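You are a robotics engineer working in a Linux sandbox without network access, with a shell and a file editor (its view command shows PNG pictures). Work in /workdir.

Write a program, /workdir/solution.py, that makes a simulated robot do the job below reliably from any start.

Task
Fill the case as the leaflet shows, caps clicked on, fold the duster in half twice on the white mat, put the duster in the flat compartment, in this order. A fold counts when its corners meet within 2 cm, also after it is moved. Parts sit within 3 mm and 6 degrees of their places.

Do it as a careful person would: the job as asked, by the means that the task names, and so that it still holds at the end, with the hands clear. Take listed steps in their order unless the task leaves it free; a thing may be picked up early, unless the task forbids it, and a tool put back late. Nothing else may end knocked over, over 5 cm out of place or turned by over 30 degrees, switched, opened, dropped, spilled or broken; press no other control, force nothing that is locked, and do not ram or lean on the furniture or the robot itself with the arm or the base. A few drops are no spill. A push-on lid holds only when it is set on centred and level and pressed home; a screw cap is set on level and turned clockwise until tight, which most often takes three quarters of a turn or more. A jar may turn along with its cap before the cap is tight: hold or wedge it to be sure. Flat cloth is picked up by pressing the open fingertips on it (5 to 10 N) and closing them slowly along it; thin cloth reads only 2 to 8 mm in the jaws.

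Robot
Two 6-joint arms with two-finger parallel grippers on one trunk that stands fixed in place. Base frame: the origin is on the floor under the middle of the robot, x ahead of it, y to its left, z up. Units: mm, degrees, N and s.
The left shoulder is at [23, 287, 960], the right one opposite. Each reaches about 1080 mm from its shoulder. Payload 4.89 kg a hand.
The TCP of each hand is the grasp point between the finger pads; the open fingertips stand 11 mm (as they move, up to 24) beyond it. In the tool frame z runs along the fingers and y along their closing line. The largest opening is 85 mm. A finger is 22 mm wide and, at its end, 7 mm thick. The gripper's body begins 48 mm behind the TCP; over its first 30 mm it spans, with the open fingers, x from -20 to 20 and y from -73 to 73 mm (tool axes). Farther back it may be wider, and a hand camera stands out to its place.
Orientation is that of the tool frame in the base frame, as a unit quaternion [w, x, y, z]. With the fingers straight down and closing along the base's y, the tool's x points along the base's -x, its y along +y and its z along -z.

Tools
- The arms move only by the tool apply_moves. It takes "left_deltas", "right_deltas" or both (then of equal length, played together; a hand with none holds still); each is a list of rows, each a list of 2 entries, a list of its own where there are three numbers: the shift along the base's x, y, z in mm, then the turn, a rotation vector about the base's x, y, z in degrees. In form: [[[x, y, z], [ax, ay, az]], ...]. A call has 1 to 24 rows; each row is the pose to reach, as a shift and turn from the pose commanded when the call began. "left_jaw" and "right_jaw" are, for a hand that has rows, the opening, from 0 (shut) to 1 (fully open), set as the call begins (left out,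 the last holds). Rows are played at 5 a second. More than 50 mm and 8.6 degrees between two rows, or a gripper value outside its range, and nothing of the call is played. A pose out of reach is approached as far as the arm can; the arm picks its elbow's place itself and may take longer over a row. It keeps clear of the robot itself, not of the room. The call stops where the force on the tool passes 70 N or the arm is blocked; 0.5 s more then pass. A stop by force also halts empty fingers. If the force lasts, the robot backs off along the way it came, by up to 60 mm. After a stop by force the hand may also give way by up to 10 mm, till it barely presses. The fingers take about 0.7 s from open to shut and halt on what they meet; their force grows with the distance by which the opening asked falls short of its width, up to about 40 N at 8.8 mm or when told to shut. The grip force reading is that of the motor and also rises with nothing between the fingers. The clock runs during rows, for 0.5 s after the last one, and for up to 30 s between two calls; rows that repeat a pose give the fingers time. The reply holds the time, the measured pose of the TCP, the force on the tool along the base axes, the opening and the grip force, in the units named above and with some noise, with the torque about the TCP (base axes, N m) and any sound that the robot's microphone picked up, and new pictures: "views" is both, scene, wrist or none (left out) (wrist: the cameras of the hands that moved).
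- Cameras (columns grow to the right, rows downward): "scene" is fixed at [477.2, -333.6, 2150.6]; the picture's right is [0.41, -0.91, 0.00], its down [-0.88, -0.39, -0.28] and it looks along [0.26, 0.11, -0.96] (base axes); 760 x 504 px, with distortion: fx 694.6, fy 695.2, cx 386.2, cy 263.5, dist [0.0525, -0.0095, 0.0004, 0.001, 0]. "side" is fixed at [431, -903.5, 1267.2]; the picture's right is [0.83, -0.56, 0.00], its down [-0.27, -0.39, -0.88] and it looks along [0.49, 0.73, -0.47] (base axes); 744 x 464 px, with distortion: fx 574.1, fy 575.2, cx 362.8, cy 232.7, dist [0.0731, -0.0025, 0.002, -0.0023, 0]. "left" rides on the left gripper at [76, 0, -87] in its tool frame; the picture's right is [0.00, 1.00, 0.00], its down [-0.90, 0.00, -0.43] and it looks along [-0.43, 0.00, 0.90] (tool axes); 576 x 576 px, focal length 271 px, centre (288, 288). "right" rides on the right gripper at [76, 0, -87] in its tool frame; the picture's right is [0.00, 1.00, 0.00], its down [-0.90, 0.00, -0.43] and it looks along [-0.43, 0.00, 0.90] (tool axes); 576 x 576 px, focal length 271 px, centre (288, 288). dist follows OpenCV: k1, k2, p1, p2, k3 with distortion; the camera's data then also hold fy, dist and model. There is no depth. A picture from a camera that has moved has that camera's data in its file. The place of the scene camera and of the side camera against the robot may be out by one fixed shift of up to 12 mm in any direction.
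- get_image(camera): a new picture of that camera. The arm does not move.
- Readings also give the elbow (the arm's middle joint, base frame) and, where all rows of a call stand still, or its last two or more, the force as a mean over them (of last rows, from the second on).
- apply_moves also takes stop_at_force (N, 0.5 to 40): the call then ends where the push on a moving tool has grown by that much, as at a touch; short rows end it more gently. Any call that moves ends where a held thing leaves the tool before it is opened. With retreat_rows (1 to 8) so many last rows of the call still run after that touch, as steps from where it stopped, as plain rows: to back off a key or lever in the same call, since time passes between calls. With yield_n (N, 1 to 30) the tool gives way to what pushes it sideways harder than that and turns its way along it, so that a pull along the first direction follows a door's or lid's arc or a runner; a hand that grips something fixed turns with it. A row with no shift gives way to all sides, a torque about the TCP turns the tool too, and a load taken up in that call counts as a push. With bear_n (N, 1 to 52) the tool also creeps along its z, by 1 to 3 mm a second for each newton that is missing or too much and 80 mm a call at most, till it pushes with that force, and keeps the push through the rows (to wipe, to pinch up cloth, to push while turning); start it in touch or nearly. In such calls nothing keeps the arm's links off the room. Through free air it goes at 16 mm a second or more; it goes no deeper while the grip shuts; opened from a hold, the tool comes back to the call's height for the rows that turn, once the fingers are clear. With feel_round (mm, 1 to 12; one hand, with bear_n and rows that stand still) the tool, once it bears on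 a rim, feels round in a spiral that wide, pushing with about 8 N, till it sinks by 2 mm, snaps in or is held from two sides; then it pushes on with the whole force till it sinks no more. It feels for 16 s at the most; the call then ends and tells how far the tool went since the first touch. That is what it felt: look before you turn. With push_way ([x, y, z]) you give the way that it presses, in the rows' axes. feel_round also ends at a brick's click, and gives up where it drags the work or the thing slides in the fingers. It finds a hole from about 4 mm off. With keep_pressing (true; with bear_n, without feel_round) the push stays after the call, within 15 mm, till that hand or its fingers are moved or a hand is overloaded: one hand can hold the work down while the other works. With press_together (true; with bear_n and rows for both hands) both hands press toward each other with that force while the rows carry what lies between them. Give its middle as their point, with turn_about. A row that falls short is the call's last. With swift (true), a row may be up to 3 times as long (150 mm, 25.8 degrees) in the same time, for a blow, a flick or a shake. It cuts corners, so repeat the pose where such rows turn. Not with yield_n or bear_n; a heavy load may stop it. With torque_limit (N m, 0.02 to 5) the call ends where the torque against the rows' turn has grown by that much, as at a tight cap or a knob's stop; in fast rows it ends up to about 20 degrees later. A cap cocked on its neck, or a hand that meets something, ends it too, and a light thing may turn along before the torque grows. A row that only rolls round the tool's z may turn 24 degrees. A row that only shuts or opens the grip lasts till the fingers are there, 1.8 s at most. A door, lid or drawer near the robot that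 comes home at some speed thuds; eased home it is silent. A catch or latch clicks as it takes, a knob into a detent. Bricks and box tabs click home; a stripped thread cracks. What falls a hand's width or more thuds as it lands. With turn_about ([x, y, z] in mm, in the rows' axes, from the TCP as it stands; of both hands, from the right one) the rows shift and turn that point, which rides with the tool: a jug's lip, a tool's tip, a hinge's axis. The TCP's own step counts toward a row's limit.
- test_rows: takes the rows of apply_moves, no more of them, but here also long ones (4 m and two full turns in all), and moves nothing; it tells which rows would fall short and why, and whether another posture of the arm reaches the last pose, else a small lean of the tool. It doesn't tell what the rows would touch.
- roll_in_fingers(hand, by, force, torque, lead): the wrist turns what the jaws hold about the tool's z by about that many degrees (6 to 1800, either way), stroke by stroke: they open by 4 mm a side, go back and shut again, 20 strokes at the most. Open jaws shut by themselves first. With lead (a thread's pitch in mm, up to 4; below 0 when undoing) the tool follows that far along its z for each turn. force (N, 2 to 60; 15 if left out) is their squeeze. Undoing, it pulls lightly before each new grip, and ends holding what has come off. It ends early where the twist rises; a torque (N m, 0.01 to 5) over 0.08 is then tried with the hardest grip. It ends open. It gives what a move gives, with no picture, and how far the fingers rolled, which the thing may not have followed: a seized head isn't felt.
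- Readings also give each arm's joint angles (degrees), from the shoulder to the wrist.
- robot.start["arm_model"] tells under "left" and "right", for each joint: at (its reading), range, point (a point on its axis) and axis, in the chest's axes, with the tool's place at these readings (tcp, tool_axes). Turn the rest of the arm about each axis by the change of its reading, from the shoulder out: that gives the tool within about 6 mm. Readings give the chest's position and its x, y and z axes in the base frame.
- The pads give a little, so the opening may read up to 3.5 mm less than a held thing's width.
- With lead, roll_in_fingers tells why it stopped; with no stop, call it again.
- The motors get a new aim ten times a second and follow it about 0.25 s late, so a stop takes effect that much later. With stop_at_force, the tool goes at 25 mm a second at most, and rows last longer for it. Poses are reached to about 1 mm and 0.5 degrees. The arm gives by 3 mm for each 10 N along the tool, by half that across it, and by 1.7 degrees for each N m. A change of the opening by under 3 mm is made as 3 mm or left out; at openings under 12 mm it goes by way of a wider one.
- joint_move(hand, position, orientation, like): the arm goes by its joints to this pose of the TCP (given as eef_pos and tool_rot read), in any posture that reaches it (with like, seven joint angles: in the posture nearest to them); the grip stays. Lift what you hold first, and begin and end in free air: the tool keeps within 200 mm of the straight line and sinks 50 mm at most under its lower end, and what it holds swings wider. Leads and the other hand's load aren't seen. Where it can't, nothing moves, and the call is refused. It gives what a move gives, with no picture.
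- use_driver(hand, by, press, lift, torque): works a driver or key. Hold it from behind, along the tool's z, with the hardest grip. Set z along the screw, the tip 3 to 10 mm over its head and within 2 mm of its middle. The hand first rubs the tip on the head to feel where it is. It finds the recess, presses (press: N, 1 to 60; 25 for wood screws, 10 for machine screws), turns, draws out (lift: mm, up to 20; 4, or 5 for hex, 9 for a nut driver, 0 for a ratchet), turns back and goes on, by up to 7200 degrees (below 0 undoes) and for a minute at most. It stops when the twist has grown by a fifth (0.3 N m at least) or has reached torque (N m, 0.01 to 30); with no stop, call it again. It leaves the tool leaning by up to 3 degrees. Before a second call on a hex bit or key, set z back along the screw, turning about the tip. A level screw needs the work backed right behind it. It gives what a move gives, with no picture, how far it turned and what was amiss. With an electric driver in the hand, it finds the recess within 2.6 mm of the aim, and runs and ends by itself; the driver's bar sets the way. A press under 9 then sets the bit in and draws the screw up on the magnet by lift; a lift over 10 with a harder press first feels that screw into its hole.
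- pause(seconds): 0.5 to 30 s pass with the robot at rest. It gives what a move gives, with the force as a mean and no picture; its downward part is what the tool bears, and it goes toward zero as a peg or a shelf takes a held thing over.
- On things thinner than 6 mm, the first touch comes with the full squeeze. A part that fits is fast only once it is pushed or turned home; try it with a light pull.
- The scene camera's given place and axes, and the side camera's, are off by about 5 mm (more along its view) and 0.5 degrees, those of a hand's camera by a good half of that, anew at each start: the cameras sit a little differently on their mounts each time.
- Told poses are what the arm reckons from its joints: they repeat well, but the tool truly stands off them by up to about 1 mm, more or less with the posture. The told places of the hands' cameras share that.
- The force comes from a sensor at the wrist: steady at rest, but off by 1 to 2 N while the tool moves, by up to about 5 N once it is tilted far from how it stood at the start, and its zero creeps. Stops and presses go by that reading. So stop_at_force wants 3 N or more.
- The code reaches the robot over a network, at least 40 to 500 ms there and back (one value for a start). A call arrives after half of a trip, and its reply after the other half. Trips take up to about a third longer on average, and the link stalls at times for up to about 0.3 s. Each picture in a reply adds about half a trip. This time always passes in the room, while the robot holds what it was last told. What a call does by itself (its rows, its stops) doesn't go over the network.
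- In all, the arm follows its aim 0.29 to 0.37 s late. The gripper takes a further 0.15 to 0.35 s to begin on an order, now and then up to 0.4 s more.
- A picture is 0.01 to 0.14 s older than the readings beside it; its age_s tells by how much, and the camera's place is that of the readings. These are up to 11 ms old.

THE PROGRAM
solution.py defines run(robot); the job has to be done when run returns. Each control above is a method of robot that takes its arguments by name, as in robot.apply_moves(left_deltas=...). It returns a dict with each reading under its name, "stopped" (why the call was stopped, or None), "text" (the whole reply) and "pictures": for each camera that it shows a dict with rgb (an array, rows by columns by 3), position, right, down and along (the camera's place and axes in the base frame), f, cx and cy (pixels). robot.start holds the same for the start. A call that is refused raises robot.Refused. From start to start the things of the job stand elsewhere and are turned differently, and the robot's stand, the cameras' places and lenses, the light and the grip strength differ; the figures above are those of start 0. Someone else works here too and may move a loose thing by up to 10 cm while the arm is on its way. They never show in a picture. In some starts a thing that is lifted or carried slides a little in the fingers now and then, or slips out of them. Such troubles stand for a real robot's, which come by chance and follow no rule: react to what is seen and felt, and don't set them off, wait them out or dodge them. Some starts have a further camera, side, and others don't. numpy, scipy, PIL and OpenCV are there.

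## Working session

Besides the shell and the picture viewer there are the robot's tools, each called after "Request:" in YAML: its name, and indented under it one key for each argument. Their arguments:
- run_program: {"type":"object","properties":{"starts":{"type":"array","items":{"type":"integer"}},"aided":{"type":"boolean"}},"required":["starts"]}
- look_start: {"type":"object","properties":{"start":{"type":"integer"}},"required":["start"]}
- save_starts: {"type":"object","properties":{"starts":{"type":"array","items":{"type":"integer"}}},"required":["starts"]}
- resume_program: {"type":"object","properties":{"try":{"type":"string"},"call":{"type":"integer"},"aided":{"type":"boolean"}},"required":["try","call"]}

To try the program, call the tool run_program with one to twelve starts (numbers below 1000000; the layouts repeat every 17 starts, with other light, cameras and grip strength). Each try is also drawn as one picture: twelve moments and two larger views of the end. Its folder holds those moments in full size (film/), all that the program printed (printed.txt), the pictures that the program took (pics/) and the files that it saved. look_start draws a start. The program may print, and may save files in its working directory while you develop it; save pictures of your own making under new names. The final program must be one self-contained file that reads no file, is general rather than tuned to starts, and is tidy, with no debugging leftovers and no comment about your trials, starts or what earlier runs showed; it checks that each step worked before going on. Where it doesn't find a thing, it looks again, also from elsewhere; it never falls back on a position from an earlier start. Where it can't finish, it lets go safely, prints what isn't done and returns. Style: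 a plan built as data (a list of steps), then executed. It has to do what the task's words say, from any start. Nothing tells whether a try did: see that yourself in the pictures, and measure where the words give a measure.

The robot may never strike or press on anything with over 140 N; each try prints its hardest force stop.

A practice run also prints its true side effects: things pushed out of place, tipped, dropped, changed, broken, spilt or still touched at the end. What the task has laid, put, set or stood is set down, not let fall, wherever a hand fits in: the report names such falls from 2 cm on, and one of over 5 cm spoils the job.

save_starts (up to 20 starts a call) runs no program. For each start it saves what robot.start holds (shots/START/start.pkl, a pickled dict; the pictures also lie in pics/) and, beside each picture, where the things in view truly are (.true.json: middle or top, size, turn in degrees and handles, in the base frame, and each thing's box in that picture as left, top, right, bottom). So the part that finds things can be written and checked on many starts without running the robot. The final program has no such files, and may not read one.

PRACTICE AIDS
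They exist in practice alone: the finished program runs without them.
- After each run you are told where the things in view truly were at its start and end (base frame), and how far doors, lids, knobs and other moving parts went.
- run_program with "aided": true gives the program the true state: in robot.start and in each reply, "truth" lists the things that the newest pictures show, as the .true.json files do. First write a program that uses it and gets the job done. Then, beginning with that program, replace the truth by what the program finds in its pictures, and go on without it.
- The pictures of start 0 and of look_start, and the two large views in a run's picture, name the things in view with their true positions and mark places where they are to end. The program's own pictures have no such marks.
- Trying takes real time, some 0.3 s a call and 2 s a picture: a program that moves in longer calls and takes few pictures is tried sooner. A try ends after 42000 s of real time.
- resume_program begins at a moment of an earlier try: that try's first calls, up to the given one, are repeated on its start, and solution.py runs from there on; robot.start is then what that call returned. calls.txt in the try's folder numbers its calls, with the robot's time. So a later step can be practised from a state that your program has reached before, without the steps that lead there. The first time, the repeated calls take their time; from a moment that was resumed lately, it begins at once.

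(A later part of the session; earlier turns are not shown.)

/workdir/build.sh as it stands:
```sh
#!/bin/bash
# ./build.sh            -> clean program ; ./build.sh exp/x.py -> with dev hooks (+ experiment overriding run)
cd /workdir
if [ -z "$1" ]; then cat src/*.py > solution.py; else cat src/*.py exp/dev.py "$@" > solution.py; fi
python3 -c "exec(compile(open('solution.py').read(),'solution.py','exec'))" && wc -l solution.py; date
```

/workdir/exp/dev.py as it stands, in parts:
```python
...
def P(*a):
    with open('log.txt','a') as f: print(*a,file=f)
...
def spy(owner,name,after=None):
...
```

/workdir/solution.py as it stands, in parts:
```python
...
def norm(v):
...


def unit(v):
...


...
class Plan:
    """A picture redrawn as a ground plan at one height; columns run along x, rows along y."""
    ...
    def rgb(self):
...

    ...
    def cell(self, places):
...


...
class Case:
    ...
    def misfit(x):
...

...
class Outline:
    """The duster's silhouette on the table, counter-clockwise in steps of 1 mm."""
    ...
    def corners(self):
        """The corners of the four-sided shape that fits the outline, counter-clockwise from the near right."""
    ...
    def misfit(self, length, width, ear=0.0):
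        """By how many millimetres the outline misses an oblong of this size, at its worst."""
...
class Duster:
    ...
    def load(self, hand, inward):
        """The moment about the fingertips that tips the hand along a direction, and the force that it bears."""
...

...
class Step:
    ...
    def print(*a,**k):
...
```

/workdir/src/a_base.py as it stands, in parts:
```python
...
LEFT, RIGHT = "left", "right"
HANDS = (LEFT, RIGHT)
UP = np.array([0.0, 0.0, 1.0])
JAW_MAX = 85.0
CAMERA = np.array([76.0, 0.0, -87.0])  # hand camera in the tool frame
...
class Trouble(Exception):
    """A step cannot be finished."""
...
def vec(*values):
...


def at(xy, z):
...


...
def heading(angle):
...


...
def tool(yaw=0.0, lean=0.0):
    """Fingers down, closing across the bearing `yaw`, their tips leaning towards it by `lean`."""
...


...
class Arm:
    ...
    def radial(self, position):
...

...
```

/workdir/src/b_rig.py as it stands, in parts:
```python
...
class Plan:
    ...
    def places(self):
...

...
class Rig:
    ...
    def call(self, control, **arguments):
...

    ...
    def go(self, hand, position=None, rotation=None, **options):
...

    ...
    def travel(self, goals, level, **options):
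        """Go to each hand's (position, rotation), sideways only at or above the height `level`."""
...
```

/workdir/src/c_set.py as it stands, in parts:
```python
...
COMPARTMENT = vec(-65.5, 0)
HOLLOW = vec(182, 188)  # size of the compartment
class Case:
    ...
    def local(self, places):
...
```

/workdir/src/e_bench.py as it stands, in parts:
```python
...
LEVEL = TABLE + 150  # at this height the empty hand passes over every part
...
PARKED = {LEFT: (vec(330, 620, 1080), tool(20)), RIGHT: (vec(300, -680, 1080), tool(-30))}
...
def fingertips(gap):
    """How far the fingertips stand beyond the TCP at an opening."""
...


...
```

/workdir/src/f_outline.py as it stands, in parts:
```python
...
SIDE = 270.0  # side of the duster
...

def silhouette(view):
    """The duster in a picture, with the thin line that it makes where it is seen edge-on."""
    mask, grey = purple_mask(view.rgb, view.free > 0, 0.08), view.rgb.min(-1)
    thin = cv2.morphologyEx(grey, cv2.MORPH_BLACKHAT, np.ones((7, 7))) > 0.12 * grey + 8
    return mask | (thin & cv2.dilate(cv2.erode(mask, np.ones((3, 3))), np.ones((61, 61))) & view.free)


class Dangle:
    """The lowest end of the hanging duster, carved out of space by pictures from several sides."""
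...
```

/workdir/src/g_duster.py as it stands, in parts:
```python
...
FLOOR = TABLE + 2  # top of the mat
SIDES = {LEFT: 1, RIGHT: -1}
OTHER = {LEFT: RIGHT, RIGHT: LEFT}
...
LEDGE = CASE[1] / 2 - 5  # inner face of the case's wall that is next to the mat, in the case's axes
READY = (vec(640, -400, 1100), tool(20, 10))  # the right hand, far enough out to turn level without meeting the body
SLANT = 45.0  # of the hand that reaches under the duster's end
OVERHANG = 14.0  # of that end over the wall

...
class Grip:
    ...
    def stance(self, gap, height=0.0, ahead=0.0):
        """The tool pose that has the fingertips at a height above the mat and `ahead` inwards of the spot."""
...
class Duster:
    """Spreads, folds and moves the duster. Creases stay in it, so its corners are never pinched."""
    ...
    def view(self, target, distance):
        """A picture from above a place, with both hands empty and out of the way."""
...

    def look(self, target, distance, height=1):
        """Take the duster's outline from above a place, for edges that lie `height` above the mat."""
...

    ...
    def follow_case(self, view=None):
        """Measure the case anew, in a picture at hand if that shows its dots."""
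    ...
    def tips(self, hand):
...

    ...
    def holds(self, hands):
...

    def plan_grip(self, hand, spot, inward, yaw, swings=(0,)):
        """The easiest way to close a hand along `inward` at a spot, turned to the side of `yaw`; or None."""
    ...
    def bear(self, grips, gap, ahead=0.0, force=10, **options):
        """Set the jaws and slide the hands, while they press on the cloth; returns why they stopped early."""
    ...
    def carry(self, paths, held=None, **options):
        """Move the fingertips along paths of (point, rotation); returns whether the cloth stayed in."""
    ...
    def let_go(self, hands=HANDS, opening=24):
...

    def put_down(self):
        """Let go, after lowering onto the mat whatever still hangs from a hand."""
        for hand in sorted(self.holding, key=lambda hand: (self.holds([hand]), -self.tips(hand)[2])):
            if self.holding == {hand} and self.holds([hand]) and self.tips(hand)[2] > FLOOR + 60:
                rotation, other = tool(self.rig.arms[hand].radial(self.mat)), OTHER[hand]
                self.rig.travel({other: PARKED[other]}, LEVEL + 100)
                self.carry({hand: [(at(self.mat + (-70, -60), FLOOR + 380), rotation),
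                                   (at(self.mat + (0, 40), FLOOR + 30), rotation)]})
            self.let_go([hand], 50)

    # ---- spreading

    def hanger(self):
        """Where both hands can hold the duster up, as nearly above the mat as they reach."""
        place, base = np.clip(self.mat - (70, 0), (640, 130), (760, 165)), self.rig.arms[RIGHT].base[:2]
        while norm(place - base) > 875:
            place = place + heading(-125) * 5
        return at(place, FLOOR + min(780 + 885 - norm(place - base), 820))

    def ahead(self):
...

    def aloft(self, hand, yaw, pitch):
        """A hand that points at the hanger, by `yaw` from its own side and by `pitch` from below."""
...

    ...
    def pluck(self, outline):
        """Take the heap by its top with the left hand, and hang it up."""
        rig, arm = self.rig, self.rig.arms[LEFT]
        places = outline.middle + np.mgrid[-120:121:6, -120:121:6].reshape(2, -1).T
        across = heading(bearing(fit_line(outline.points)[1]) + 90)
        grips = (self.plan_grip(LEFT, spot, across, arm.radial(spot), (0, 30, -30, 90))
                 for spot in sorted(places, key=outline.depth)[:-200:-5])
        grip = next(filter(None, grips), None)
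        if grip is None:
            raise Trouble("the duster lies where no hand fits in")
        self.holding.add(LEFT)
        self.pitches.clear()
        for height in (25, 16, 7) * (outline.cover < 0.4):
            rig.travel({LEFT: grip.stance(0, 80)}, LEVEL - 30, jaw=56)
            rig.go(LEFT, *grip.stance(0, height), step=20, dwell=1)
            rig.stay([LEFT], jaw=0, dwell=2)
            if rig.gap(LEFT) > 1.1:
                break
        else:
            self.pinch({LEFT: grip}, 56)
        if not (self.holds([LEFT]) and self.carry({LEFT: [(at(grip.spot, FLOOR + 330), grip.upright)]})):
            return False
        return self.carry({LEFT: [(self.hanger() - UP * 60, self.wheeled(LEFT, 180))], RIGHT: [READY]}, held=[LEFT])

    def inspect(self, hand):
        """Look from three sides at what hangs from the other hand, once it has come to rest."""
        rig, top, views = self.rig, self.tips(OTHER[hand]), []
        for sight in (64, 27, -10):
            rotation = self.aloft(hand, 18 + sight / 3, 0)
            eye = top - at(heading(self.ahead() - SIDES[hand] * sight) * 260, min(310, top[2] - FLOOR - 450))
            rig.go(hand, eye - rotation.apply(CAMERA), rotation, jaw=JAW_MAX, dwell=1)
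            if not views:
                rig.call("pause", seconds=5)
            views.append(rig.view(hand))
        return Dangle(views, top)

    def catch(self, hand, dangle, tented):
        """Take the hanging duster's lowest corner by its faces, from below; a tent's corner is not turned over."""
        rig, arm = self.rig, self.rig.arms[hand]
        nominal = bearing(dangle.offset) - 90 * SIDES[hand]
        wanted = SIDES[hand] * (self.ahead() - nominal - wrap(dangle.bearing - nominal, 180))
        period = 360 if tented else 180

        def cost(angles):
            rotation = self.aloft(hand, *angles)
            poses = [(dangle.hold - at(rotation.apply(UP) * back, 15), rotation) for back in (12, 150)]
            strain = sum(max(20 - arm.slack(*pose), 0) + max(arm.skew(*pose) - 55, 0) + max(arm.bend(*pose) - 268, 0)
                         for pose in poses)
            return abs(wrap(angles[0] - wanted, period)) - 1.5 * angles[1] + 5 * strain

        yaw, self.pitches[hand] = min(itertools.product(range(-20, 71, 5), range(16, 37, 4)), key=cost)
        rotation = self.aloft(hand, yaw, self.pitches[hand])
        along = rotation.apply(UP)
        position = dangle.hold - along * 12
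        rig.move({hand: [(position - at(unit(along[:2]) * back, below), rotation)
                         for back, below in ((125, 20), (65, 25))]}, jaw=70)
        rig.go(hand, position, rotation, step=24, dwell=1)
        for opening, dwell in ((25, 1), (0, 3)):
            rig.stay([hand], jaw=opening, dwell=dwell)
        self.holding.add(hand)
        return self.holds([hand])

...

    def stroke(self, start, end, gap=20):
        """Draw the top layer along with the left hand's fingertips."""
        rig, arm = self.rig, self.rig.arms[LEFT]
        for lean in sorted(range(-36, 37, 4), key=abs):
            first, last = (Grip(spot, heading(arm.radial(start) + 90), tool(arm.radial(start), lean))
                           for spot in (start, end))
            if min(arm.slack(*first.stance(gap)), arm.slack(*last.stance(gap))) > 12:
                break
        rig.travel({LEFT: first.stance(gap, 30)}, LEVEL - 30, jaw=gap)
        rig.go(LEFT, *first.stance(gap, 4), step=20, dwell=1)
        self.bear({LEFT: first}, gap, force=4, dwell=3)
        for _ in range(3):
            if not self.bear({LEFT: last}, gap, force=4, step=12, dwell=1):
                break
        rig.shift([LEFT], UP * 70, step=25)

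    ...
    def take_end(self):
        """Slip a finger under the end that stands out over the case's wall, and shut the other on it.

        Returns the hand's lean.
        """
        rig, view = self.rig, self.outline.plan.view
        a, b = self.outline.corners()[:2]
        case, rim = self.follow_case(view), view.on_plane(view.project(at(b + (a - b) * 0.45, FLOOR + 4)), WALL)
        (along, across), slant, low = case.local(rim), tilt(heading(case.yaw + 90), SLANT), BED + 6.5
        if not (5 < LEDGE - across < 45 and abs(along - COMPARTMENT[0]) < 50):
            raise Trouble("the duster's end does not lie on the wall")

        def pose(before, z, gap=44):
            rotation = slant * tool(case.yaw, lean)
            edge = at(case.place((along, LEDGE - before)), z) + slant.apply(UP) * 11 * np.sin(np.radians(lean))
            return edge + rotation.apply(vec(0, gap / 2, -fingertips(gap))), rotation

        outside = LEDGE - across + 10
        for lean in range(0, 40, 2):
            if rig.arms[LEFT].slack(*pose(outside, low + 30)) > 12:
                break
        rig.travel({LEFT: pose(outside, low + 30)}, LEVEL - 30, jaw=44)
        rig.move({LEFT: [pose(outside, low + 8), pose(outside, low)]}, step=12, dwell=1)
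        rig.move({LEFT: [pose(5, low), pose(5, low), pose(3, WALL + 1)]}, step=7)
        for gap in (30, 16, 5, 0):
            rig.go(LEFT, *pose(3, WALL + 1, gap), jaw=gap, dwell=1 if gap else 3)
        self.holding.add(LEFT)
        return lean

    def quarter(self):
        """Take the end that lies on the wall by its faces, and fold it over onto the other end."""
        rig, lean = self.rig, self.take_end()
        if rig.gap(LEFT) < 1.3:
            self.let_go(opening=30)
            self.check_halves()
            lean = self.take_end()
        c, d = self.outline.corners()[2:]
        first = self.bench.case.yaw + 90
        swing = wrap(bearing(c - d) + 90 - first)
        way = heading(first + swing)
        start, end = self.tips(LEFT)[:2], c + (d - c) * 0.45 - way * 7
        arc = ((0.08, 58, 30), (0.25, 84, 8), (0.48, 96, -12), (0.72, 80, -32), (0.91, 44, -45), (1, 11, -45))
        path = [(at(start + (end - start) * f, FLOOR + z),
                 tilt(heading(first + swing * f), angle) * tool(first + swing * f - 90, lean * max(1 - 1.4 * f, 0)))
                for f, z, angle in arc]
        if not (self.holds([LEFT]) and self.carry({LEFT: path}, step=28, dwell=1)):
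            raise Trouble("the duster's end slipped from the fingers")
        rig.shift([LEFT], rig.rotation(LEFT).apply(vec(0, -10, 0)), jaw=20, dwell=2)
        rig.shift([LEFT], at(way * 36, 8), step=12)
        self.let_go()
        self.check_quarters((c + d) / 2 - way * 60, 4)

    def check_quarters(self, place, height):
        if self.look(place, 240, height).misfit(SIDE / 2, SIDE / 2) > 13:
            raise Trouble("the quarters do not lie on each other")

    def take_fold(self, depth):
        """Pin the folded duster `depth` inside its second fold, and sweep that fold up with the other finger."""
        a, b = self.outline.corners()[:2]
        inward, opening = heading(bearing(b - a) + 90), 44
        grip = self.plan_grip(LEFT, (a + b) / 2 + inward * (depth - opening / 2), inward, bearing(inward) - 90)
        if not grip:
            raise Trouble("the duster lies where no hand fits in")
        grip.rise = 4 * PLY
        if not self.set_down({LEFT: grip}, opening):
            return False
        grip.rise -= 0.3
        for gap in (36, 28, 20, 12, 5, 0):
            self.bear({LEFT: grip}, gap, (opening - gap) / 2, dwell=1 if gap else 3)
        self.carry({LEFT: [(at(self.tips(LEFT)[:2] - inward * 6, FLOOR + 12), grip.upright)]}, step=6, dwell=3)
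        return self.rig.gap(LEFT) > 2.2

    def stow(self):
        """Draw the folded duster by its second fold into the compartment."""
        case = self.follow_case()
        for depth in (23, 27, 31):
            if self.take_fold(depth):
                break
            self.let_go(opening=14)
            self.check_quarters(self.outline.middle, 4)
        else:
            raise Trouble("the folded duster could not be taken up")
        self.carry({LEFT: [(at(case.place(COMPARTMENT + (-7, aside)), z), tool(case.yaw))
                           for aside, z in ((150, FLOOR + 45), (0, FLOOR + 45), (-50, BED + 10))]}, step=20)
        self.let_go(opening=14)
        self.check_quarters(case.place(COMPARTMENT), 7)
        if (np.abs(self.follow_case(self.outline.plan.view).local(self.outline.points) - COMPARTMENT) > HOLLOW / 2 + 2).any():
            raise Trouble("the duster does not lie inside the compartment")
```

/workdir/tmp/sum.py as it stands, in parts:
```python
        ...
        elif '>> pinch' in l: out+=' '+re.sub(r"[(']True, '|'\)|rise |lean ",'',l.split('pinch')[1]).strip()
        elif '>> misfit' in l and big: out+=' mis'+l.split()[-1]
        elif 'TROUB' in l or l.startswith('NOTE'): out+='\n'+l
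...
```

View /workdir/tmp/m.png

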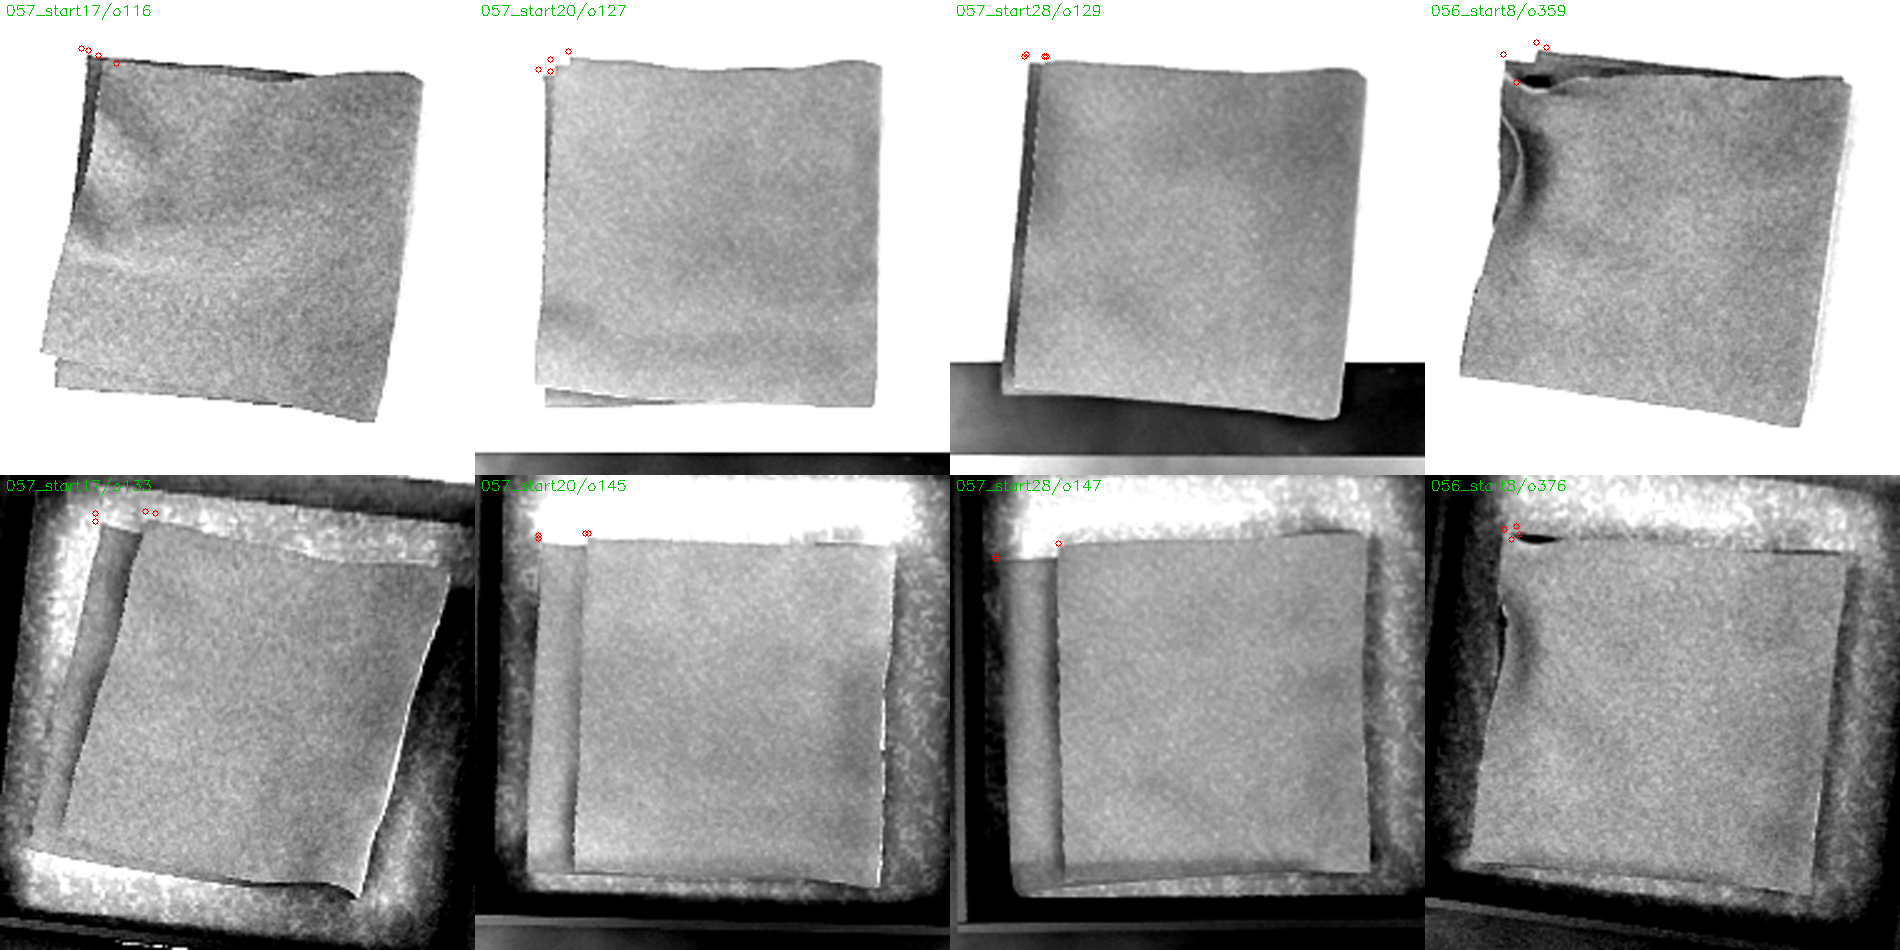

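```bash
cd /workdir && cat > tmp/terr.py <<'E'
import sys,glob,pickle,numpy as np,cv2
exec(open('/workdir/solution.py').read().split('# ================================================================ dev')[0])
class Pl:
    def __init__(s,d): s.rgb=d['rgb'].astype(np.float32); s.seen=d['seen']; s.origin=d['origin']; s.scale=d['scale']
    place=Plan.place; cell=Plan.cell
def steps(o,corner,along,inward):
    grey=o.plan.rgb.mean(-1)
    run,depth=np.mgrid[10:56,0:48].astype(float)
    best=np.zeros(48-3)
    for slant in np.arange(-0.2,0.21,0.04):
        cells=o.plan.cell(corner+run[...,None]*along+(depth+slant*run)[...,None]*inward).astype(np.float32)
        prof=np.log(cv2.remap(grey,cells,None,cv2.INTER_LINEAR)+1)
        rise=np.median(prof[:,3:]-prof[:,:-3],axis=0)
        best=np.maximum(best,rise)
    return best
for f in sorted(glob.glob('/workdir/runs/0[2-9]*/o*.pkl')):
    d=pickle.load(open(f,'rb'))
    if not isinstance(d,dict) or 'rgb' not in d or d.get('true') is None: continue
    try: o=Outline(Pl(d))
    except Exception: continue
    C=np.array(d['true'])
    if 0.2<o.cover<0.3 and o.misfit(135,135)<15: ks=[2]
    elif 0.44<o.cover<0.53 and o.misfit(268,132)<16: ks=[1,2]
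    else: continue
    q=o.corners()
    for k in (range(4)):
        near=C[np.linalg.norm(C[:,:2]-q[k],axis=1)<60]
        if len(near)<2: continue
        out=''
        for j in (k-1,(k+1)%4):
            other=q[(k+1)%4] if j==k-1 else q[k-1]
            b=steps(o,q[k],unit(q[j]-q[k]),unit(other-q[k]))
            i=b[4:].argmax()+4
            out+=' | step %2d %.3f true %s'%(i+1.5,b[i],np.round((near[:,:2]-q[k])@unit(other-q[k])).astype(int).tolist())
        print(f[14:-4],'%.2f'%o.cover,k,out)
E
python3 tmp/terr.py 2>&1 | tail -70
```

```text
032_start9/o001 0.48 2  | step 36 0.038 true [10, 4] | step 45 0.014 true [2, 5]
033_start9/o001 0.48 1  | step  8 0.045 true [-1, 9] | step  5 0.036 true [2, 11]
033_start9/o001 0.48 2  | step 33 0.038 true [11, 5] | step 23 0.015 true [2, 5]
033_start9/o016 0.25 2  | step 24 0.025 true [8, 7, 4, 7] | step 12 1.091 true [17, 23, 12, 6]
034_start9/o001 0.48 1  | step  8 0.045 true [-1, 9] | step  5 0.036 true [2, 11]
034_start9/o001 0.48 2  | step 33 0.038 true [11, 5] | step 23 0.015 true [2, 5]
035_start9/o001 0.48 1  | step  8 0.045 true [-1, 9] | step  5 0.036 true [2, 11]
035_start9/o001 0.48 2  | step 33 0.038 true [11, 5] | step 23 0.015 true [2, 5]
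036_start9/o001 0.48 1  | step  8 0.044 true [-1, 9] | step  5 0.036 true [2, 11]
036_start9/o001 0.48 2  | step 33 0.038 true [11, 5] | step 23 0.015 true [2, 5]
037_start9/o001 0.48 1  | step  8 0.045 true [-1, 9] | step  5 0.036 true [2, 11]
037_start9/o001 0.48 2  | step 33 0.038 true [11, 5] | step 23 0.015 true [2, 5]
037_start9/o016 0.24 2  | step 43 0.020 true [2, 8, 9, 2] | step 15 0.804 true [17, 15, -1, -1]
037_start9/o034 0.25 2  | step 24 0.017 true [-3, 7, 5, -3] | step 12 0.070 true [1, 6, 8, 8]
038_start9/o001 0.48 1  | step  8 0.045 true [-1, 9] | step  5 0.036 true [2, 11]
038_start9/o001 0.48 2  | step 33 0.038 true [11, 5] | step 23 0.015 true [2, 5]
038_start9/o016 0.25 2  | step 41 0.027 true [2, 9, 10, 3] | step 10 0.607 true [11, 12, 0, -3]
039_start9/o001 0.48 1  | step  8 0.045 true [-1, 9] | step  5 0.036 true [2, 11]
039_start9/o001 0.48 2  | step 33 0.038 true [11, 5] | step 23 0.015 true [2, 5]
039_start9/o034 0.27 2  | step  5 0.129 true [-5, 10, 4, -4] | step  7 0.039 true [8, 2, 34, 31]
039_start9/o050 0.26 2  | step  5 0.168 true [2, 15, -2, -5] | step  6 0.492 true [2, 8, 33, 31]
040_start9/o001 0.48 1  | step  8 0.045 true [-1, 9] | step  5 0.036 true [2, 11]
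040_start9/o001 0.48 2  | step 33 0.038 true [11, 5] | step 23 0.015 true [2, 5]
040_start9/o040 0.24 2  | step  5 0.178 true [-3, 10, 7, -2] | step 10 0.053 true [2, 4, 6, 26]
041_start9/o001 0.48 1  | step  8 0.044 true [-2, 8] | step  5 0.036 true [2, 11]
041_start9/o001 0.48 2  | step 36 0.038 true [10, 4] | step 45 0.014 true [2, 5]
041_start9/o025 0.25 2  | step  5 0.046 true [-1, 4, 3, -5] | step 12 0.436 true [5, 18, 15, 15]
041_start9/o040 0.25 2  | step  5 0.029 true [2, 3, 5, 0] | step 14 1.020 true [6, 20, 1, 1]
042_start9/o001 0.48 1  | step  8 0.045 true [-1, 9] | step  5 0.036 true [2, 11]
042_start9/o001 0.48 2  | step 33 0.038 true [11, 5] | step 23 0.015 true [2, 5]
042_start9/o034 0.24 2  | step  5 0.186 true [6, 4, 0, -6] | step 10 0.049 true [1, 4, 5, 4]
043_start9/o001 0.48 1  | step  8 0.045 true [-1, 9] | step  5 0.036 true [2, 11]
043_start9/o001 0.48 2  | step 33 0.038 true [11, 5] | step 23 0.015 true [2, 5]
048_start0/o171 0.44 1  | step  5 0.035 true [10, 15] | step  6 0.634 true [44, 34]
048_start0/o171 0.44 2  | step 12 0.027 true [19, 16] | step  5 0.031 true [19, -5]
053_start0/o096 0.48 1  | step 22 0.024 true [-2, -1] | step  9 0.020 true [9, 4]
053_start0/o096 0.48 2  | step  5 0.036 true [-4, -3] | step 15 0.016 true [-6, 2]
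054_start0/o008 0.49 1  | step  5 0.024 true [0, 3] | step  5 0.015 true [7, 2]
054_start0/o008 0.49 2  | step  5 0.061 true [-3, -1] | step 45 0.015 true [-6, 1]
054_start0/o029 0.25 2  | step  5 0.074 true [2, 0, -4, -2] | step 10 0.154 true [4, 16, -2, 5]
055_start0/o008 0.49 1  | step  5 0.061 true [2, 7] | step 40 0.015 true [6, 2]
055_start0/o008 0.49 2  | step  5 0.056 true [-4, -2] | step 45 0.014 true [-6, 2]
055_start0/o022 0.25 2  | step  7 0.021 true [-3, -4, -3, -2] | step  5 0.160 true [2, 4, -4, 5]
055_start0/o047 0.25 2  | step  5 0.210 true [-5, -4, 1, 4] | step  9 0.173 true [7, 12, -3, -1]
056_start8/o330 0.49 1  | step  5 0.040 true [0, 5] | step  6 0.170 true [5, 35]
056_start8/o330 0.49 2  | step 25 0.021 true [-6, -4] | step  5 0.027 true [-4, 0]
056_start8/o343 0.49 1  | step 44 0.035 true [2, 5] | step 10 0.037 true [6, 32]
056_start8/o343 0.49 2  | step 33 0.026 true [-5, -3] | step  5 0.029 true [-4, 0]
056_start8/o359 0.25 2  | step 15 0.199 true [-4, 3, 13, -3] | step 13 0.109 true [8, -4, 2, 12]
056_start8/o376 0.25 2  | step  5 0.095 true [-3, -2, 2, 0] | step  7 0.122 true [4, -1, 2, 5]
057_start17/o100 0.50 1  | step  7 0.094 true [11, 5] | step 29 0.030 true [-1, 6]
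057_start17/o100 0.50 2  | step  5 0.119 true [-1, -1] | step 16 0.029 true [-8, -4]
057_start17/o116 0.25 2  | step  5 0.089 true [-4, 0, -2, -3] | step  5 0.337 true [-5, 9, 2, -2]
057_start17/o133 0.25 2  | step 30 0.024 true [-2, -7, -7, 1] | step 13 0.291 true [-4, 20, 16, -3]
057_start20/o111 0.50 1  | step  5 0.180 true [2, 11] | step  6 0.036 true [4, 1]
057_start20/o111 0.50 2  | step  6 0.052 true [-3, -1] | step  8 0.012 true [-6, -1]
057_start20/o127 0.25 2  | step  7 0.022 true [-1, -4, 3, 4] | step  5 0.100 true [1, 7, -4, 1]
057_start20/o145 0.26 2  | step  6 0.019 true [-3, -3, -1, 0] | step  5 0.215 true [18, 19, -1, -1]
057_start21/o128 0.50 1  | step  6 0.147 true [-11, 20] | step 45 0.038 true [44, -7]
057_start21/o128 0.50 2  | step  7 0.035 true [-2, 2] | step  8 0.022 true [-6, 13]
057_start26/o125 0.49 1  | step  5 0.024 true [12, 11] | step  5 0.054 true [-2, 3]
057_start26/o125 0.49 2  | step  9 0.059 true [2, 4] | step  5 0.025 true [-5, -4]
057_start26/o140 0.47 1  | step  5 0.124 true [17, 15] | step  5 0.352 true [-1, 4]
057_start26/o140 0.47 2  | step 10 0.057 true [3, 5] | step  5 0.041 true [0, 1]
057_start26/o220 0.46 1  | step  5 0.146 true [2, 9] | step  5 0.358 true [11, -3]
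057_start26/o220 0.46 2  | step 39 0.025 true [7, 6] | step  5 0.053 true [-3, -2]
057_start28/o113 0.50 1  | step  5 0.024 true [-2, -2] | step  5 0.020 true [3, 3]
057_start28/o113 0.50 2  | step  5 0.032 true [-2, -2] | step 17 0.015 true [-5, -5]
057_start28/o129 0.25 2  | step 14 0.015 true [-3, -2, -2, -2] | step  5 0.188 true [-2, 6, 5, -3]
057_start28/o147 0.27 2  | step  5 0.019 true [2, -3, -3, 1] | step 24 0.260 true [-2, 24, 24, -1]
```

```bash
cd /workdir && sed -i 's/i=b\[4:\].argmax()+4/pk=[i for i in range(3,44) if b[i]>=b[max(i-2,0):i+3].max() and b[i]>0.07]; i=pk[-1] if pk else 0/' tmp/terr.py && python3 tmp/terr.py 2>&1 | grep -v "o001" | awk '{ if ($0 ~ /step +([89]|[1-4][0-9]) /|| $0 ~ /[ \[](1[3-9]|[2-4][0-9])[],]/) print }' | tail -50
```

```text
021_start7/o011 0.48 1  | step  1 0.013 true [5, 16] | step  1 0.011 true [5, 5]
026_start7/o016 0.24 2  | step  1 0.014 true [-5, 12, -7, -10] | step  7 0.335 true [-6, -1, 5, 14]
031_start14/o084 0.27 2  | step  1 0.004 true [29, 18, 1, -6] | step  8 0.079 true [8, 52, 0, 13]
031_start14/o098 0.26 2  | step  1 0.032 true [25, 2, -4] | step 19 0.115 true [23, 4, 19]
031_start9/o175 0.25 2  | step  1 0.000 true [5, 12, 3, 14] | step 37 0.138 true [8, 23, 28, 12]
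031_start9/o189 0.25 2  | step  1 0.013 true [6, 18, -1, -1] | step 44 0.078 true [12, 35, 37, 2]
033_start9/o016 0.25 2  | step  1 0.013 true [8, 7, 4, 7] | step 34 0.109 true [17, 23, 12, 6]
037_start9/o016 0.24 2  | step  1 0.003 true [2, 8, 9, 2] | step 30 0.196 true [17, 15, -1, -1]
037_start9/o034 0.25 2  | step  1 0.018 true [-3, 7, 5, -3] | step 12 0.070 true [1, 6, 8, 8]
038_start9/o016 0.25 2  | step  1 0.005 true [2, 9, 10, 3] | step 30 0.163 true [11, 12, 0, -3]
039_start9/o034 0.27 2  | step  1 0.119 true [-5, 10, 4, -4] | step  1 0.372 true [8, 2, 34, 31]
039_start9/o050 0.26 2  | step  5 0.168 true [2, 15, -2, -5] | step  6 0.492 true [2, 8, 33, 31]
040_start9/o040 0.24 2  | step  1 0.254 true [-3, 10, 7, -2] | step  1 0.052 true [2, 4, 6, 26]
041_start9/o025 0.25 2  | step  1 0.081 true [-1, 4, 3, -5] | step 12 0.436 true [5, 18, 15, 15]
041_start9/o040 0.25 2  | step  1 0.026 true [2, 3, 5, 0] | step 14 1.020 true [6, 20, 1, 1]
048_start0/o171 0.44 1  | step  1 0.031 true [10, 15] | step  1 0.815 true [44, 34]
048_start0/o171 0.44 2  | step  1 0.000 true [19, 16] | step  1 0.043 true [19, -5]
054_start0/o029 0.25 2  | step  1 0.103 true [2, 0, -4, -2] | step 13 0.124 true [4, 16, -2, 5]
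055_start0/o047 0.25 2  | step  1 0.283 true [-5, -4, 1, 4] | step  9 0.173 true [7, 12, -3, -1]
056_start8/o330 0.49 1  | step  1 0.055 true [0, 5] | step  1 0.635 true [5, 35]
056_start8/o343 0.49 1  | step  1 0.020 true [2, 5] | step  1 0.188 true [6, 32]
056_start8/o359 0.25 2  | step 15 0.199 true [-4, 3, 13, -3] | step 23 0.074 true [8, -4, 2, 12]
056_start8/o376 0.25 2  | step  1 0.063 true [-3, -2, 2, 0] | step 19 0.078 true [4, -1, 2, 5]
057_start17/o133 0.25 2  | step  1 0.011 true [-2, -7, -7, 1] | step 13 0.291 true [-4, 20, 16, -3]
057_start20/o145 0.26 2  | step  1 0.020 true [-3, -3, -1, 0] | step 18 0.083 true [18, 19, -1, -1]
057_start21/o128 0.50 1  | step  4 0.155 true [-11, 20] | step  1 0.067 true [44, -7]
057_start21/o128 0.50 2  | step  1 0.000 true [-2, 2] | step  1 0.028 true [-6, 13]
057_start26/o140 0.47 1  | step  1 0.199 true [17, 15] | step  1 0.555 true [-1, 4]
057_start28/o147 0.27 2  | step  1 0.010 true [2, -3, -3, 1] | step 24 0.260 true [-2, 24, 24, -1]
```

```bash
cd /workdir && python3 - <<'E'
s=open('tmp/terr.py').read()
s=s.replace('np.mgrid[10:56,0:48]','np.mgrid[10:100,0:49]').replace('np.arange(-0.2,0.21,0.04)','np.arange(-0.2,0.21,0.02)').replace('np.median(prof[:,3:]-prof[:,:-3],axis=0)','np.percentile(prof[:,4:]-prof[:,:-4],35,axis=0)').replace('b[i]>0.07','b[i]>0.03').replace('i+1.5','i+2')
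s=s.replace("        best=np.maximum(best,rise)","        rise[np.arange(45)+slant*100<0]=0\n        best=np.maximum(best,rise)")
open('tmp/terr.py','w').write(s)
E
python3 tmp/terr.py 2>&1 | grep -v "o001" | awk '{ if ($0 ~ /step +([6-9]|[1-4][0-9]) /|| $0 ~ /[ \[](1[3-9]|[2-4][0-9])[],]/) print }' | tail -50
```

```text
021_start7/o011 0.48 1  | step  2 0.001 true [5, 16] | step  2 0.000 true [5, 5]
026_start7/o016 0.24 2  | step  2 0.000 true [-5, 12, -7, -10] | step  2 0.039 true [-6, -1, 5, 14]
031_start14/o084 0.27 2  | step  2 0.019 true [29, 18, 1, -6] | step 13 0.032 true [8, 52, 0, 13]
031_start14/o098 0.26 2  | step  2 0.006 true [25, 2, -4] | step 19 0.167 true [23, 4, 19]
031_start9/o159 0.48 1  | step  2 0.019 true [-1, 9] | step 41 0.035 true [2, 11]
031_start9/o159 0.48 2  | step 38 0.034 true [11, 5] | step  2 0.009 true [2, 5]
031_start9/o175 0.25 2  | step  2 0.035 true [5, 12, 3, 14] | step 38 0.138 true [8, 23, 28, 12]
031_start9/o189 0.25 2  | step  2 0.061 true [6, 18, -1, -1] | step 34 0.081 true [12, 35, 37, 2]
033_start9/o016 0.25 2  | step  2 0.015 true [8, 7, 4, 7] | step 32 0.110 true [17, 23, 12, 6]
037_start9/o016 0.24 2  | step  2 0.007 true [2, 8, 9, 2] | step 34 0.153 true [17, 15, -1, -1]
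037_start9/o034 0.25 2  | step  2 0.018 true [-3, 7, 5, -3] | step 14 0.070 true [1, 6, 8, 8]
038_start9/o016 0.25 2  | step  2 0.000 true [2, 9, 10, 3] | step 36 0.057 true [11, 12, 0, -3]
039_start9/o034 0.27 2  | step  2 0.136 true [-5, 10, 4, -4] | step 14 0.036 true [8, 2, 34, 31]
039_start9/o050 0.26 2  | step  5 0.128 true [2, 15, -2, -5] | step 21 0.051 true [2, 8, 33, 31]
040_start9/o040 0.24 2  | step  2 0.195 true [-3, 10, 7, -2] | step 11 0.050 true [2, 4, 6, 26]
041_start9/o025 0.25 2  | step  2 0.027 true [-1, 4, 3, -5] | step 14 0.341 true [5, 18, 15, 15]
041_start9/o040 0.25 2  | step  2 0.005 true [2, 3, 5, 0] | step 18 0.513 true [6, 20, 1, 1]
048_start0/o171 0.44 1  | step  2 0.006 true [10, 15] | step  2 0.009 true [44, 34]
048_start0/o171 0.44 2  | step  2 0.000 true [19, 16] | step  2 0.035 true [19, -5]
054_start0/o029 0.25 2  | step  2 0.071 true [2, 0, -4, -2] | step  9 0.072 true [4, 16, -2, 5]
056_start8/o330 0.49 1  | step  2 0.039 true [0, 5] | step  2 0.003 true [5, 35]
056_start8/o343 0.49 1  | step  6 0.039 true [2, 5] | step  2 0.000 true [6, 32]
056_start8/o359 0.25 2  | step  7 0.211 true [-4, 3, 13, -3] | step 30 0.037 true [8, -4, 2, 12]
056_start8/o376 0.25 2  | step  2 0.013 true [-3, -2, 2, 0] | step  8 0.051 true [4, -1, 2, 5]
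057_start17/o133 0.25 2  | step  2 0.001 true [-2, -7, -7, 1] | step 17 0.236 true [-4, 20, 16, -3]
057_start20/o145 0.26 2  | step  2 0.013 true [-3, -3, -1, 0] | step 19 0.101 true [18, 19, -1, -1]
057_start21/o128 0.50 1  | step  9 0.161 true [-11, 20] | step  2 0.009 true [44, -7]
057_start21/o128 0.50 2  | step  2 0.000 true [-2, 2] | step  2 0.020 true [-6, 13]
057_start26/o140 0.47 1  | step 45 0.038 true [17, 15] | step  2 0.059 true [-1, 4]
057_start28/o147 0.27 2  | step  2 0.000 true [2, -3, -3, 1] | step 22 0.212 true [-2, 24, 24, -1]
```

```bash
cd /workdir && grep -n "PARKED\|LEVEL =" src/*.py | head -20 && python3 - <<'E'
p='src/g_duster.py'; s=open(p).read()
def rep(a,b):
    global s
    assert s.count(a)==1,(s.count(a),a)
    s=s.replace(a,b)
rep('''READY = (vec(640, -400, 1100), tool(20, 10))  # the right hand, far enough out to turn level without meeting the body
''','''READY = {hand: (vec(640, 400 * side, 1100), tool(-20 * side, 10))  # far enough out to turn level beside the body
         for hand, side in SIDES.items()}
''')
rep('OVERHANG = 14.0  # of that end over the wall','''OVERHANG = 19.0  # of that end over the wall
SPARE = 6.0  # by how much that end is folded beyond the other: it draws back when the duster is carried''')
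rep('RIGHT: [READY]}','RIGHT: [READY[RIGHT]]}')
a=s.index('    def put_down('); b=s.index('    # ---- spreading')
s=s[:a]+'''    def point_down(self, hands):
        goals = {hand: READY[hand] for hand in hands if self.rig.rotation(hand).apply(UP)[2] > -0.5}
        if goals:
            self.rig.travel(goals, LEVEL)

    def put_down(self):
        """Let go, after lowering onto the mat whatever still hangs from a hand."""
        for hand in sorted(self.holding, key=lambda hand: (self.holds([hand]), -self.tips(hand)[2])):
            if self.holding == {hand} and self.holds([hand]) and self.tips(hand)[2] > FLOOR + 60:
                rotation, other = tool(self.rig.arms[hand].radial(self.mat)), OTHER[hand]
                self.point_down([other])
                self.rig.travel({other: PARKED[other]}, LEVEL + 100)
                self.carry({hand: [(at(self.mat + (-70, -60), FLOOR + 380), rotation),
                                   (at(self.mat + (0, 40), FLOOR + 30), rotation)]})
            self.let_go([hand], 50)
        self.point_down(HANDS)

'''+s[b:]
rep('''        grips = (self.plan_grip(LEFT, spot, across, arm.radial(spot), (0, 30, -30, 90))
                 for spot in sorted(places, key=outline.depth)[:-200:-5])
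''','''        places = sorted(places, key=lambda spot: -min(outline.depth(spot), 65 + 0.02 * (spot - outline.middle)[1]))
        grips = (self.plan_grip(LEFT, spot, across, arm.radial(spot), (0, 30, -30, 90)) for spot in places[:200:5])
''')
rep('''"""Take the heap by its top with the left hand, and hang it up."""''','''"""Take the duster well inside its outline with the left hand, and hang it up."""''')
a=s.index('    def inspect('); b=s.index('    def catch(')
s=s[:a]+'''    def inspect(self, hand):
        """Look from three sides at what hangs from the other hand, once it has come to rest."""
        rig, top = self.rig, self.tips(OTHER[hand])
        for below in (min(310, top[2] - FLOOR - 450), 190):
            views = []
            for sight in (64, 27, -10):
                rotation = self.aloft(hand, 18 + sight / 3, 0)
                eye = top - at(heading(self.ahead() - SIDES[hand] * sight) * 260, below)
                rig.go(hand, eye - rotation.apply(CAMERA), rotation, jaw=JAW_MAX, dwell=1)
                if not views:
                    rig.call("pause", seconds=5)
                views.append(rig.view(hand))
            dangle = Dangle(views, top)
            if dangle.hold is not None:
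                break
        return dangle

'''+s[b:]
rep('''    def stroke(self, start, end, gap=20):
        """Draw the top layer along with the left hand's fingertips."""''','''    def stroke(self, start, end, height=0, gap=20):
        """Draw the top layer, which lies `height` above the mat, along with the left hand's fingertips."""''')
rep('''        rig.travel({LEFT: first.stance(gap, 30)}, LEVEL - 30, jaw=gap)
        rig.go(LEFT, *first.stance(gap, 4), step=20, dwell=1)
        self.bear({LEFT: first}, gap, force=4, dwell=3)
        for _ in range(3):
            if not self.bear({LEFT: last}, gap, force=4, step=12, dwell=1):''','''        rig.travel({LEFT: first.stance(gap, height + 30)}, LEVEL - 30, jaw=gap)
        rig.go(LEFT, *first.stance(gap, height + 4), step=20, dwell=2)
        force = 3 + float(np.clip(rig.force(LEFT)[2], 0, 2))
        self.bear({LEFT: first}, gap, force=force, dwell=3)
        for _ in range(3):
            if not self.bear({LEFT: last}, gap, force=force, step=12, dwell=1):''')
rep('def pose(before, z, gap=44):','def pose(before, z, gap=60):')
rep('pose(outside, low + 30)}, LEVEL - 30, jaw=44)','pose(outside, low + 30)}, LEVEL - 30, jaw=60)')
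rep('for gap in (30, 16, 5, 0):\n            rig.go','for gap in (44, 30, 16, 5, 0):\n            rig.go')
rep('if not (5 < LEDGE - across < 45','if not (3 < LEDGE - across < 45')
rep('c + (d - c) * 0.45 - way * 7','c + (d - c) * 0.45 + way * SPARE')
a=s.index('        self.check_quarters(case.place(COMPARTMENT), 7)')
s=s[:a]+'''        self.even_up(case.place(COMPARTMENT), 7)
        beyond = np.abs(self.follow_case(self.outline.plan.view).local(self.outline.points) - COMPARTMENT) - HOLLOW / 2
        if beyond.max() > 2:
            raise Trouble("the duster does not lie inside the compartment")
'''
a=s.index('    def check_quarters('); b=s.index('    def take_fold(')
s=s[:a]+'''    def even_up(self, place, height):
        """Check that the quarters lie on each other, and stroke the upper two into place where they fall short."""
        for most in (11, 12, 15):
            outline = self.look(place, 240, height)
            short, way = outline.shortfall()
            if short <= most or most == 15 or outline.misfit(SIDE / 2, SIDE / 2) > 22:
                break
            self.stroke(outline.middle, outline.middle + way * (short - 2), height)
        if short > 15 or outline.misfit(SIDE / 2, SIDE / 2) > 12:
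            raise Trouble("the quarters do not lie on each other")

'''+s[b:]
s=s.replace('self.check_quarters(','self.even_up(')
open(p,'w').write(s)

p='src/f_outline.py'; s=open(p).read()
rep('''

def silhouette(''','''
    def shortfall(self):
        """By how much the top layer ends short of the far left corner, and the way in which it does.

        Its edge shows as a sharp end to the shadow that it casts on the layer below.
        """
        far_right, corner, near_left = self.corners()[1:]
        along, inward = unit(near_left - corner), unit(far_right - corner)
        grey, (run, depth) = self.plan.rgb.mean(-1), np.mgrid[10:100, 0:49]
        rises = []
        for slant in np.arange(-0.2, 0.21, 0.02):
            cells = self.plan.cell(corner + run[..., None] * along + (depth + slant * run)[..., None] * inward)
            shade = np.log1p(cv2.remap(grey, cells.astype(np.float32), None, cv2.INTER_LINEAR))
            rises.append(np.percentile(shade[:, 4:] - shade[:, :-4], 35, axis=0) * (depth[0, 4:] + slant * 100 > 4))
        rise = np.max(rises, axis=0)
        edges = [i + 2 for i in range(3, len(rise)) if rise[i] >= max(0.06, *rise[i - 3:i + 4])]
        return max(edges, default=0), -inward


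def silhouette(''')
open(p,'w').write(s)
E
cat >> exp/dev.py <<'E'
spy(Outline,'shortfall',lambda r,*a:r[0])
E
cat > exp/x_nudge.py <<'E'
_q=Duster.quarter
def _qq(s):
    global SPARE
    SPARE=-7.0 if s.mat[1]>275 else 6.0
    P('NOTE spare',SPARE); return _q(s)
Duster.quarter=_qq
E
./build.sh && cat > tmp/terr2.py <<'E'
exec(open('/workdir/tmp/terr.py').read().split('def steps')[0])
for f in sorted(glob.glob('/workdir/runs/0[4-9]*/o*.pkl')):
    d=pickle.load(open(f,'rb'))
    if not isinstance(d,dict) or 'rgb' not in d or d.get('true') is None: continue
    try: o=Outline(Pl(d))
    except Exception: continue
    if not(0.2<o.cover<0.3 and o.misfit(135,135)<22): continue
    sh,way=o.shortfall(); C=np.array(d['true'])
    print(f[14:-4],'mis %.1f'%o.misfit(135,135),'short',sh,np.round((o.corners()[2]-C[:,:2])@way).astype(int).tolist(),'max d %.0f'%max(norm(a-b) for a in C for b in C))
E
python3 tmp/terr2.py; sed -i "s/elif '>> misfit' in l and big/elif '>> shortfall' in l: out+=' short'+l.split()[-1]\n        elif '>> misfit' in l and big/" tmp/sum.py; grep -n "check_quarters\|READY" exp/*.py tmp/fake_air.py | grep -v old | head
```

```text
src/e_bench.py:5:LEVEL = TABLE + 150  # at this height the empty hand passes over every part
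src/e_bench.py:10:PARKED = {LEFT: (vec(330, 620, 1080), tool(20)), RIGHT: (vec(300, -680, 1080), tool(-30))}
src/e_bench.py:58:        rig.travel({LEFT: PARKED[LEFT]}, LEVEL + 100)
src/e_bench.py:62:                rig.travel({RIGHT: PARKED[RIGHT]}, LEVEL + 100)
src/g_duster.py:60:        rig.travel({RIGHT: PARKED[RIGHT]}, LEVEL + 30)
src/g_duster.py:77:        goals = {LEFT: self.rig.viewpoint(LEFT, at(target, FLOOR), distance, 0), RIGHT: PARKED[RIGHT]}
src/g_duster.py:197:                self.rig.travel({other: PARKED[other]}, LEVEL + 100)
src/z_plan.py:55:    for finish in (bench.put_back, duster.put_down, lambda: rig.travel(PARKED, LEVEL + 100)):
1690 solution.py
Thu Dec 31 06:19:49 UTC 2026
040_start9/o025 mis 15.6 short 0 [5, 2, 29, 27] max d 28
040_start9/o040 mis 5.1 short 0 [2, 4, 6, 26] max d 25
041_start9/o025 mis 9.7 short 14 [5, 18, 15, 15] max d 18
041_start9/o040 mis 2.3 short 18 [6, 20, 1, 1] max d 21
042_start9/o034 mis 6.4 short 0 [1, 4, 5, 4] max d 17
042_start9/o049 mis 17.2 short 34 [7, 42, 5, 2] max d 45
048_start14/o058 mis 21.4 short 0 [121, 116, 127, 9] max d 168
054_start0/o029 mis 4.8 short 9 [4, 16, -2, 5] max d 19
055_start0/o022 mis 6.2 short 0 [2, 4, -4, 5] max d 9
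055_start0/o047 mis 4.6 short 5 [7, 12, -3, -1] max d 16
056_start8/o359 mis 4.5 short 13 [8, -4, 2, 12] max d 27
056_start8/o376 mis 2.8 short 0 [4, -1, 2, 5] max d 15
057_start17/o116 mis 7.2 short 0 [-5, 9, 2, -2] max d 15
057_start17/o133 mis 5.4 short 17 [-4, 20, 16, -3] max d 24
057_start20/o127 mis 4.3 short 0 [1, 7, -4, 1] max d 14
057_start20/o145 mis 6.3 short 19 [18, 19, -1, -1] max d 20
057_start28/o129 mis 3.9 short 5 [-2, 6, 5, -3] max d 9
057_start28/o147 mis 11.3 short 22 [-2, 24, 24, -1] max d 26
exp/x_air.py:11:    d.carry({LEFT: [(d.hanger() - UP * 60, d.wheeled(LEFT, 180))], RIGHT: [READY]})
```

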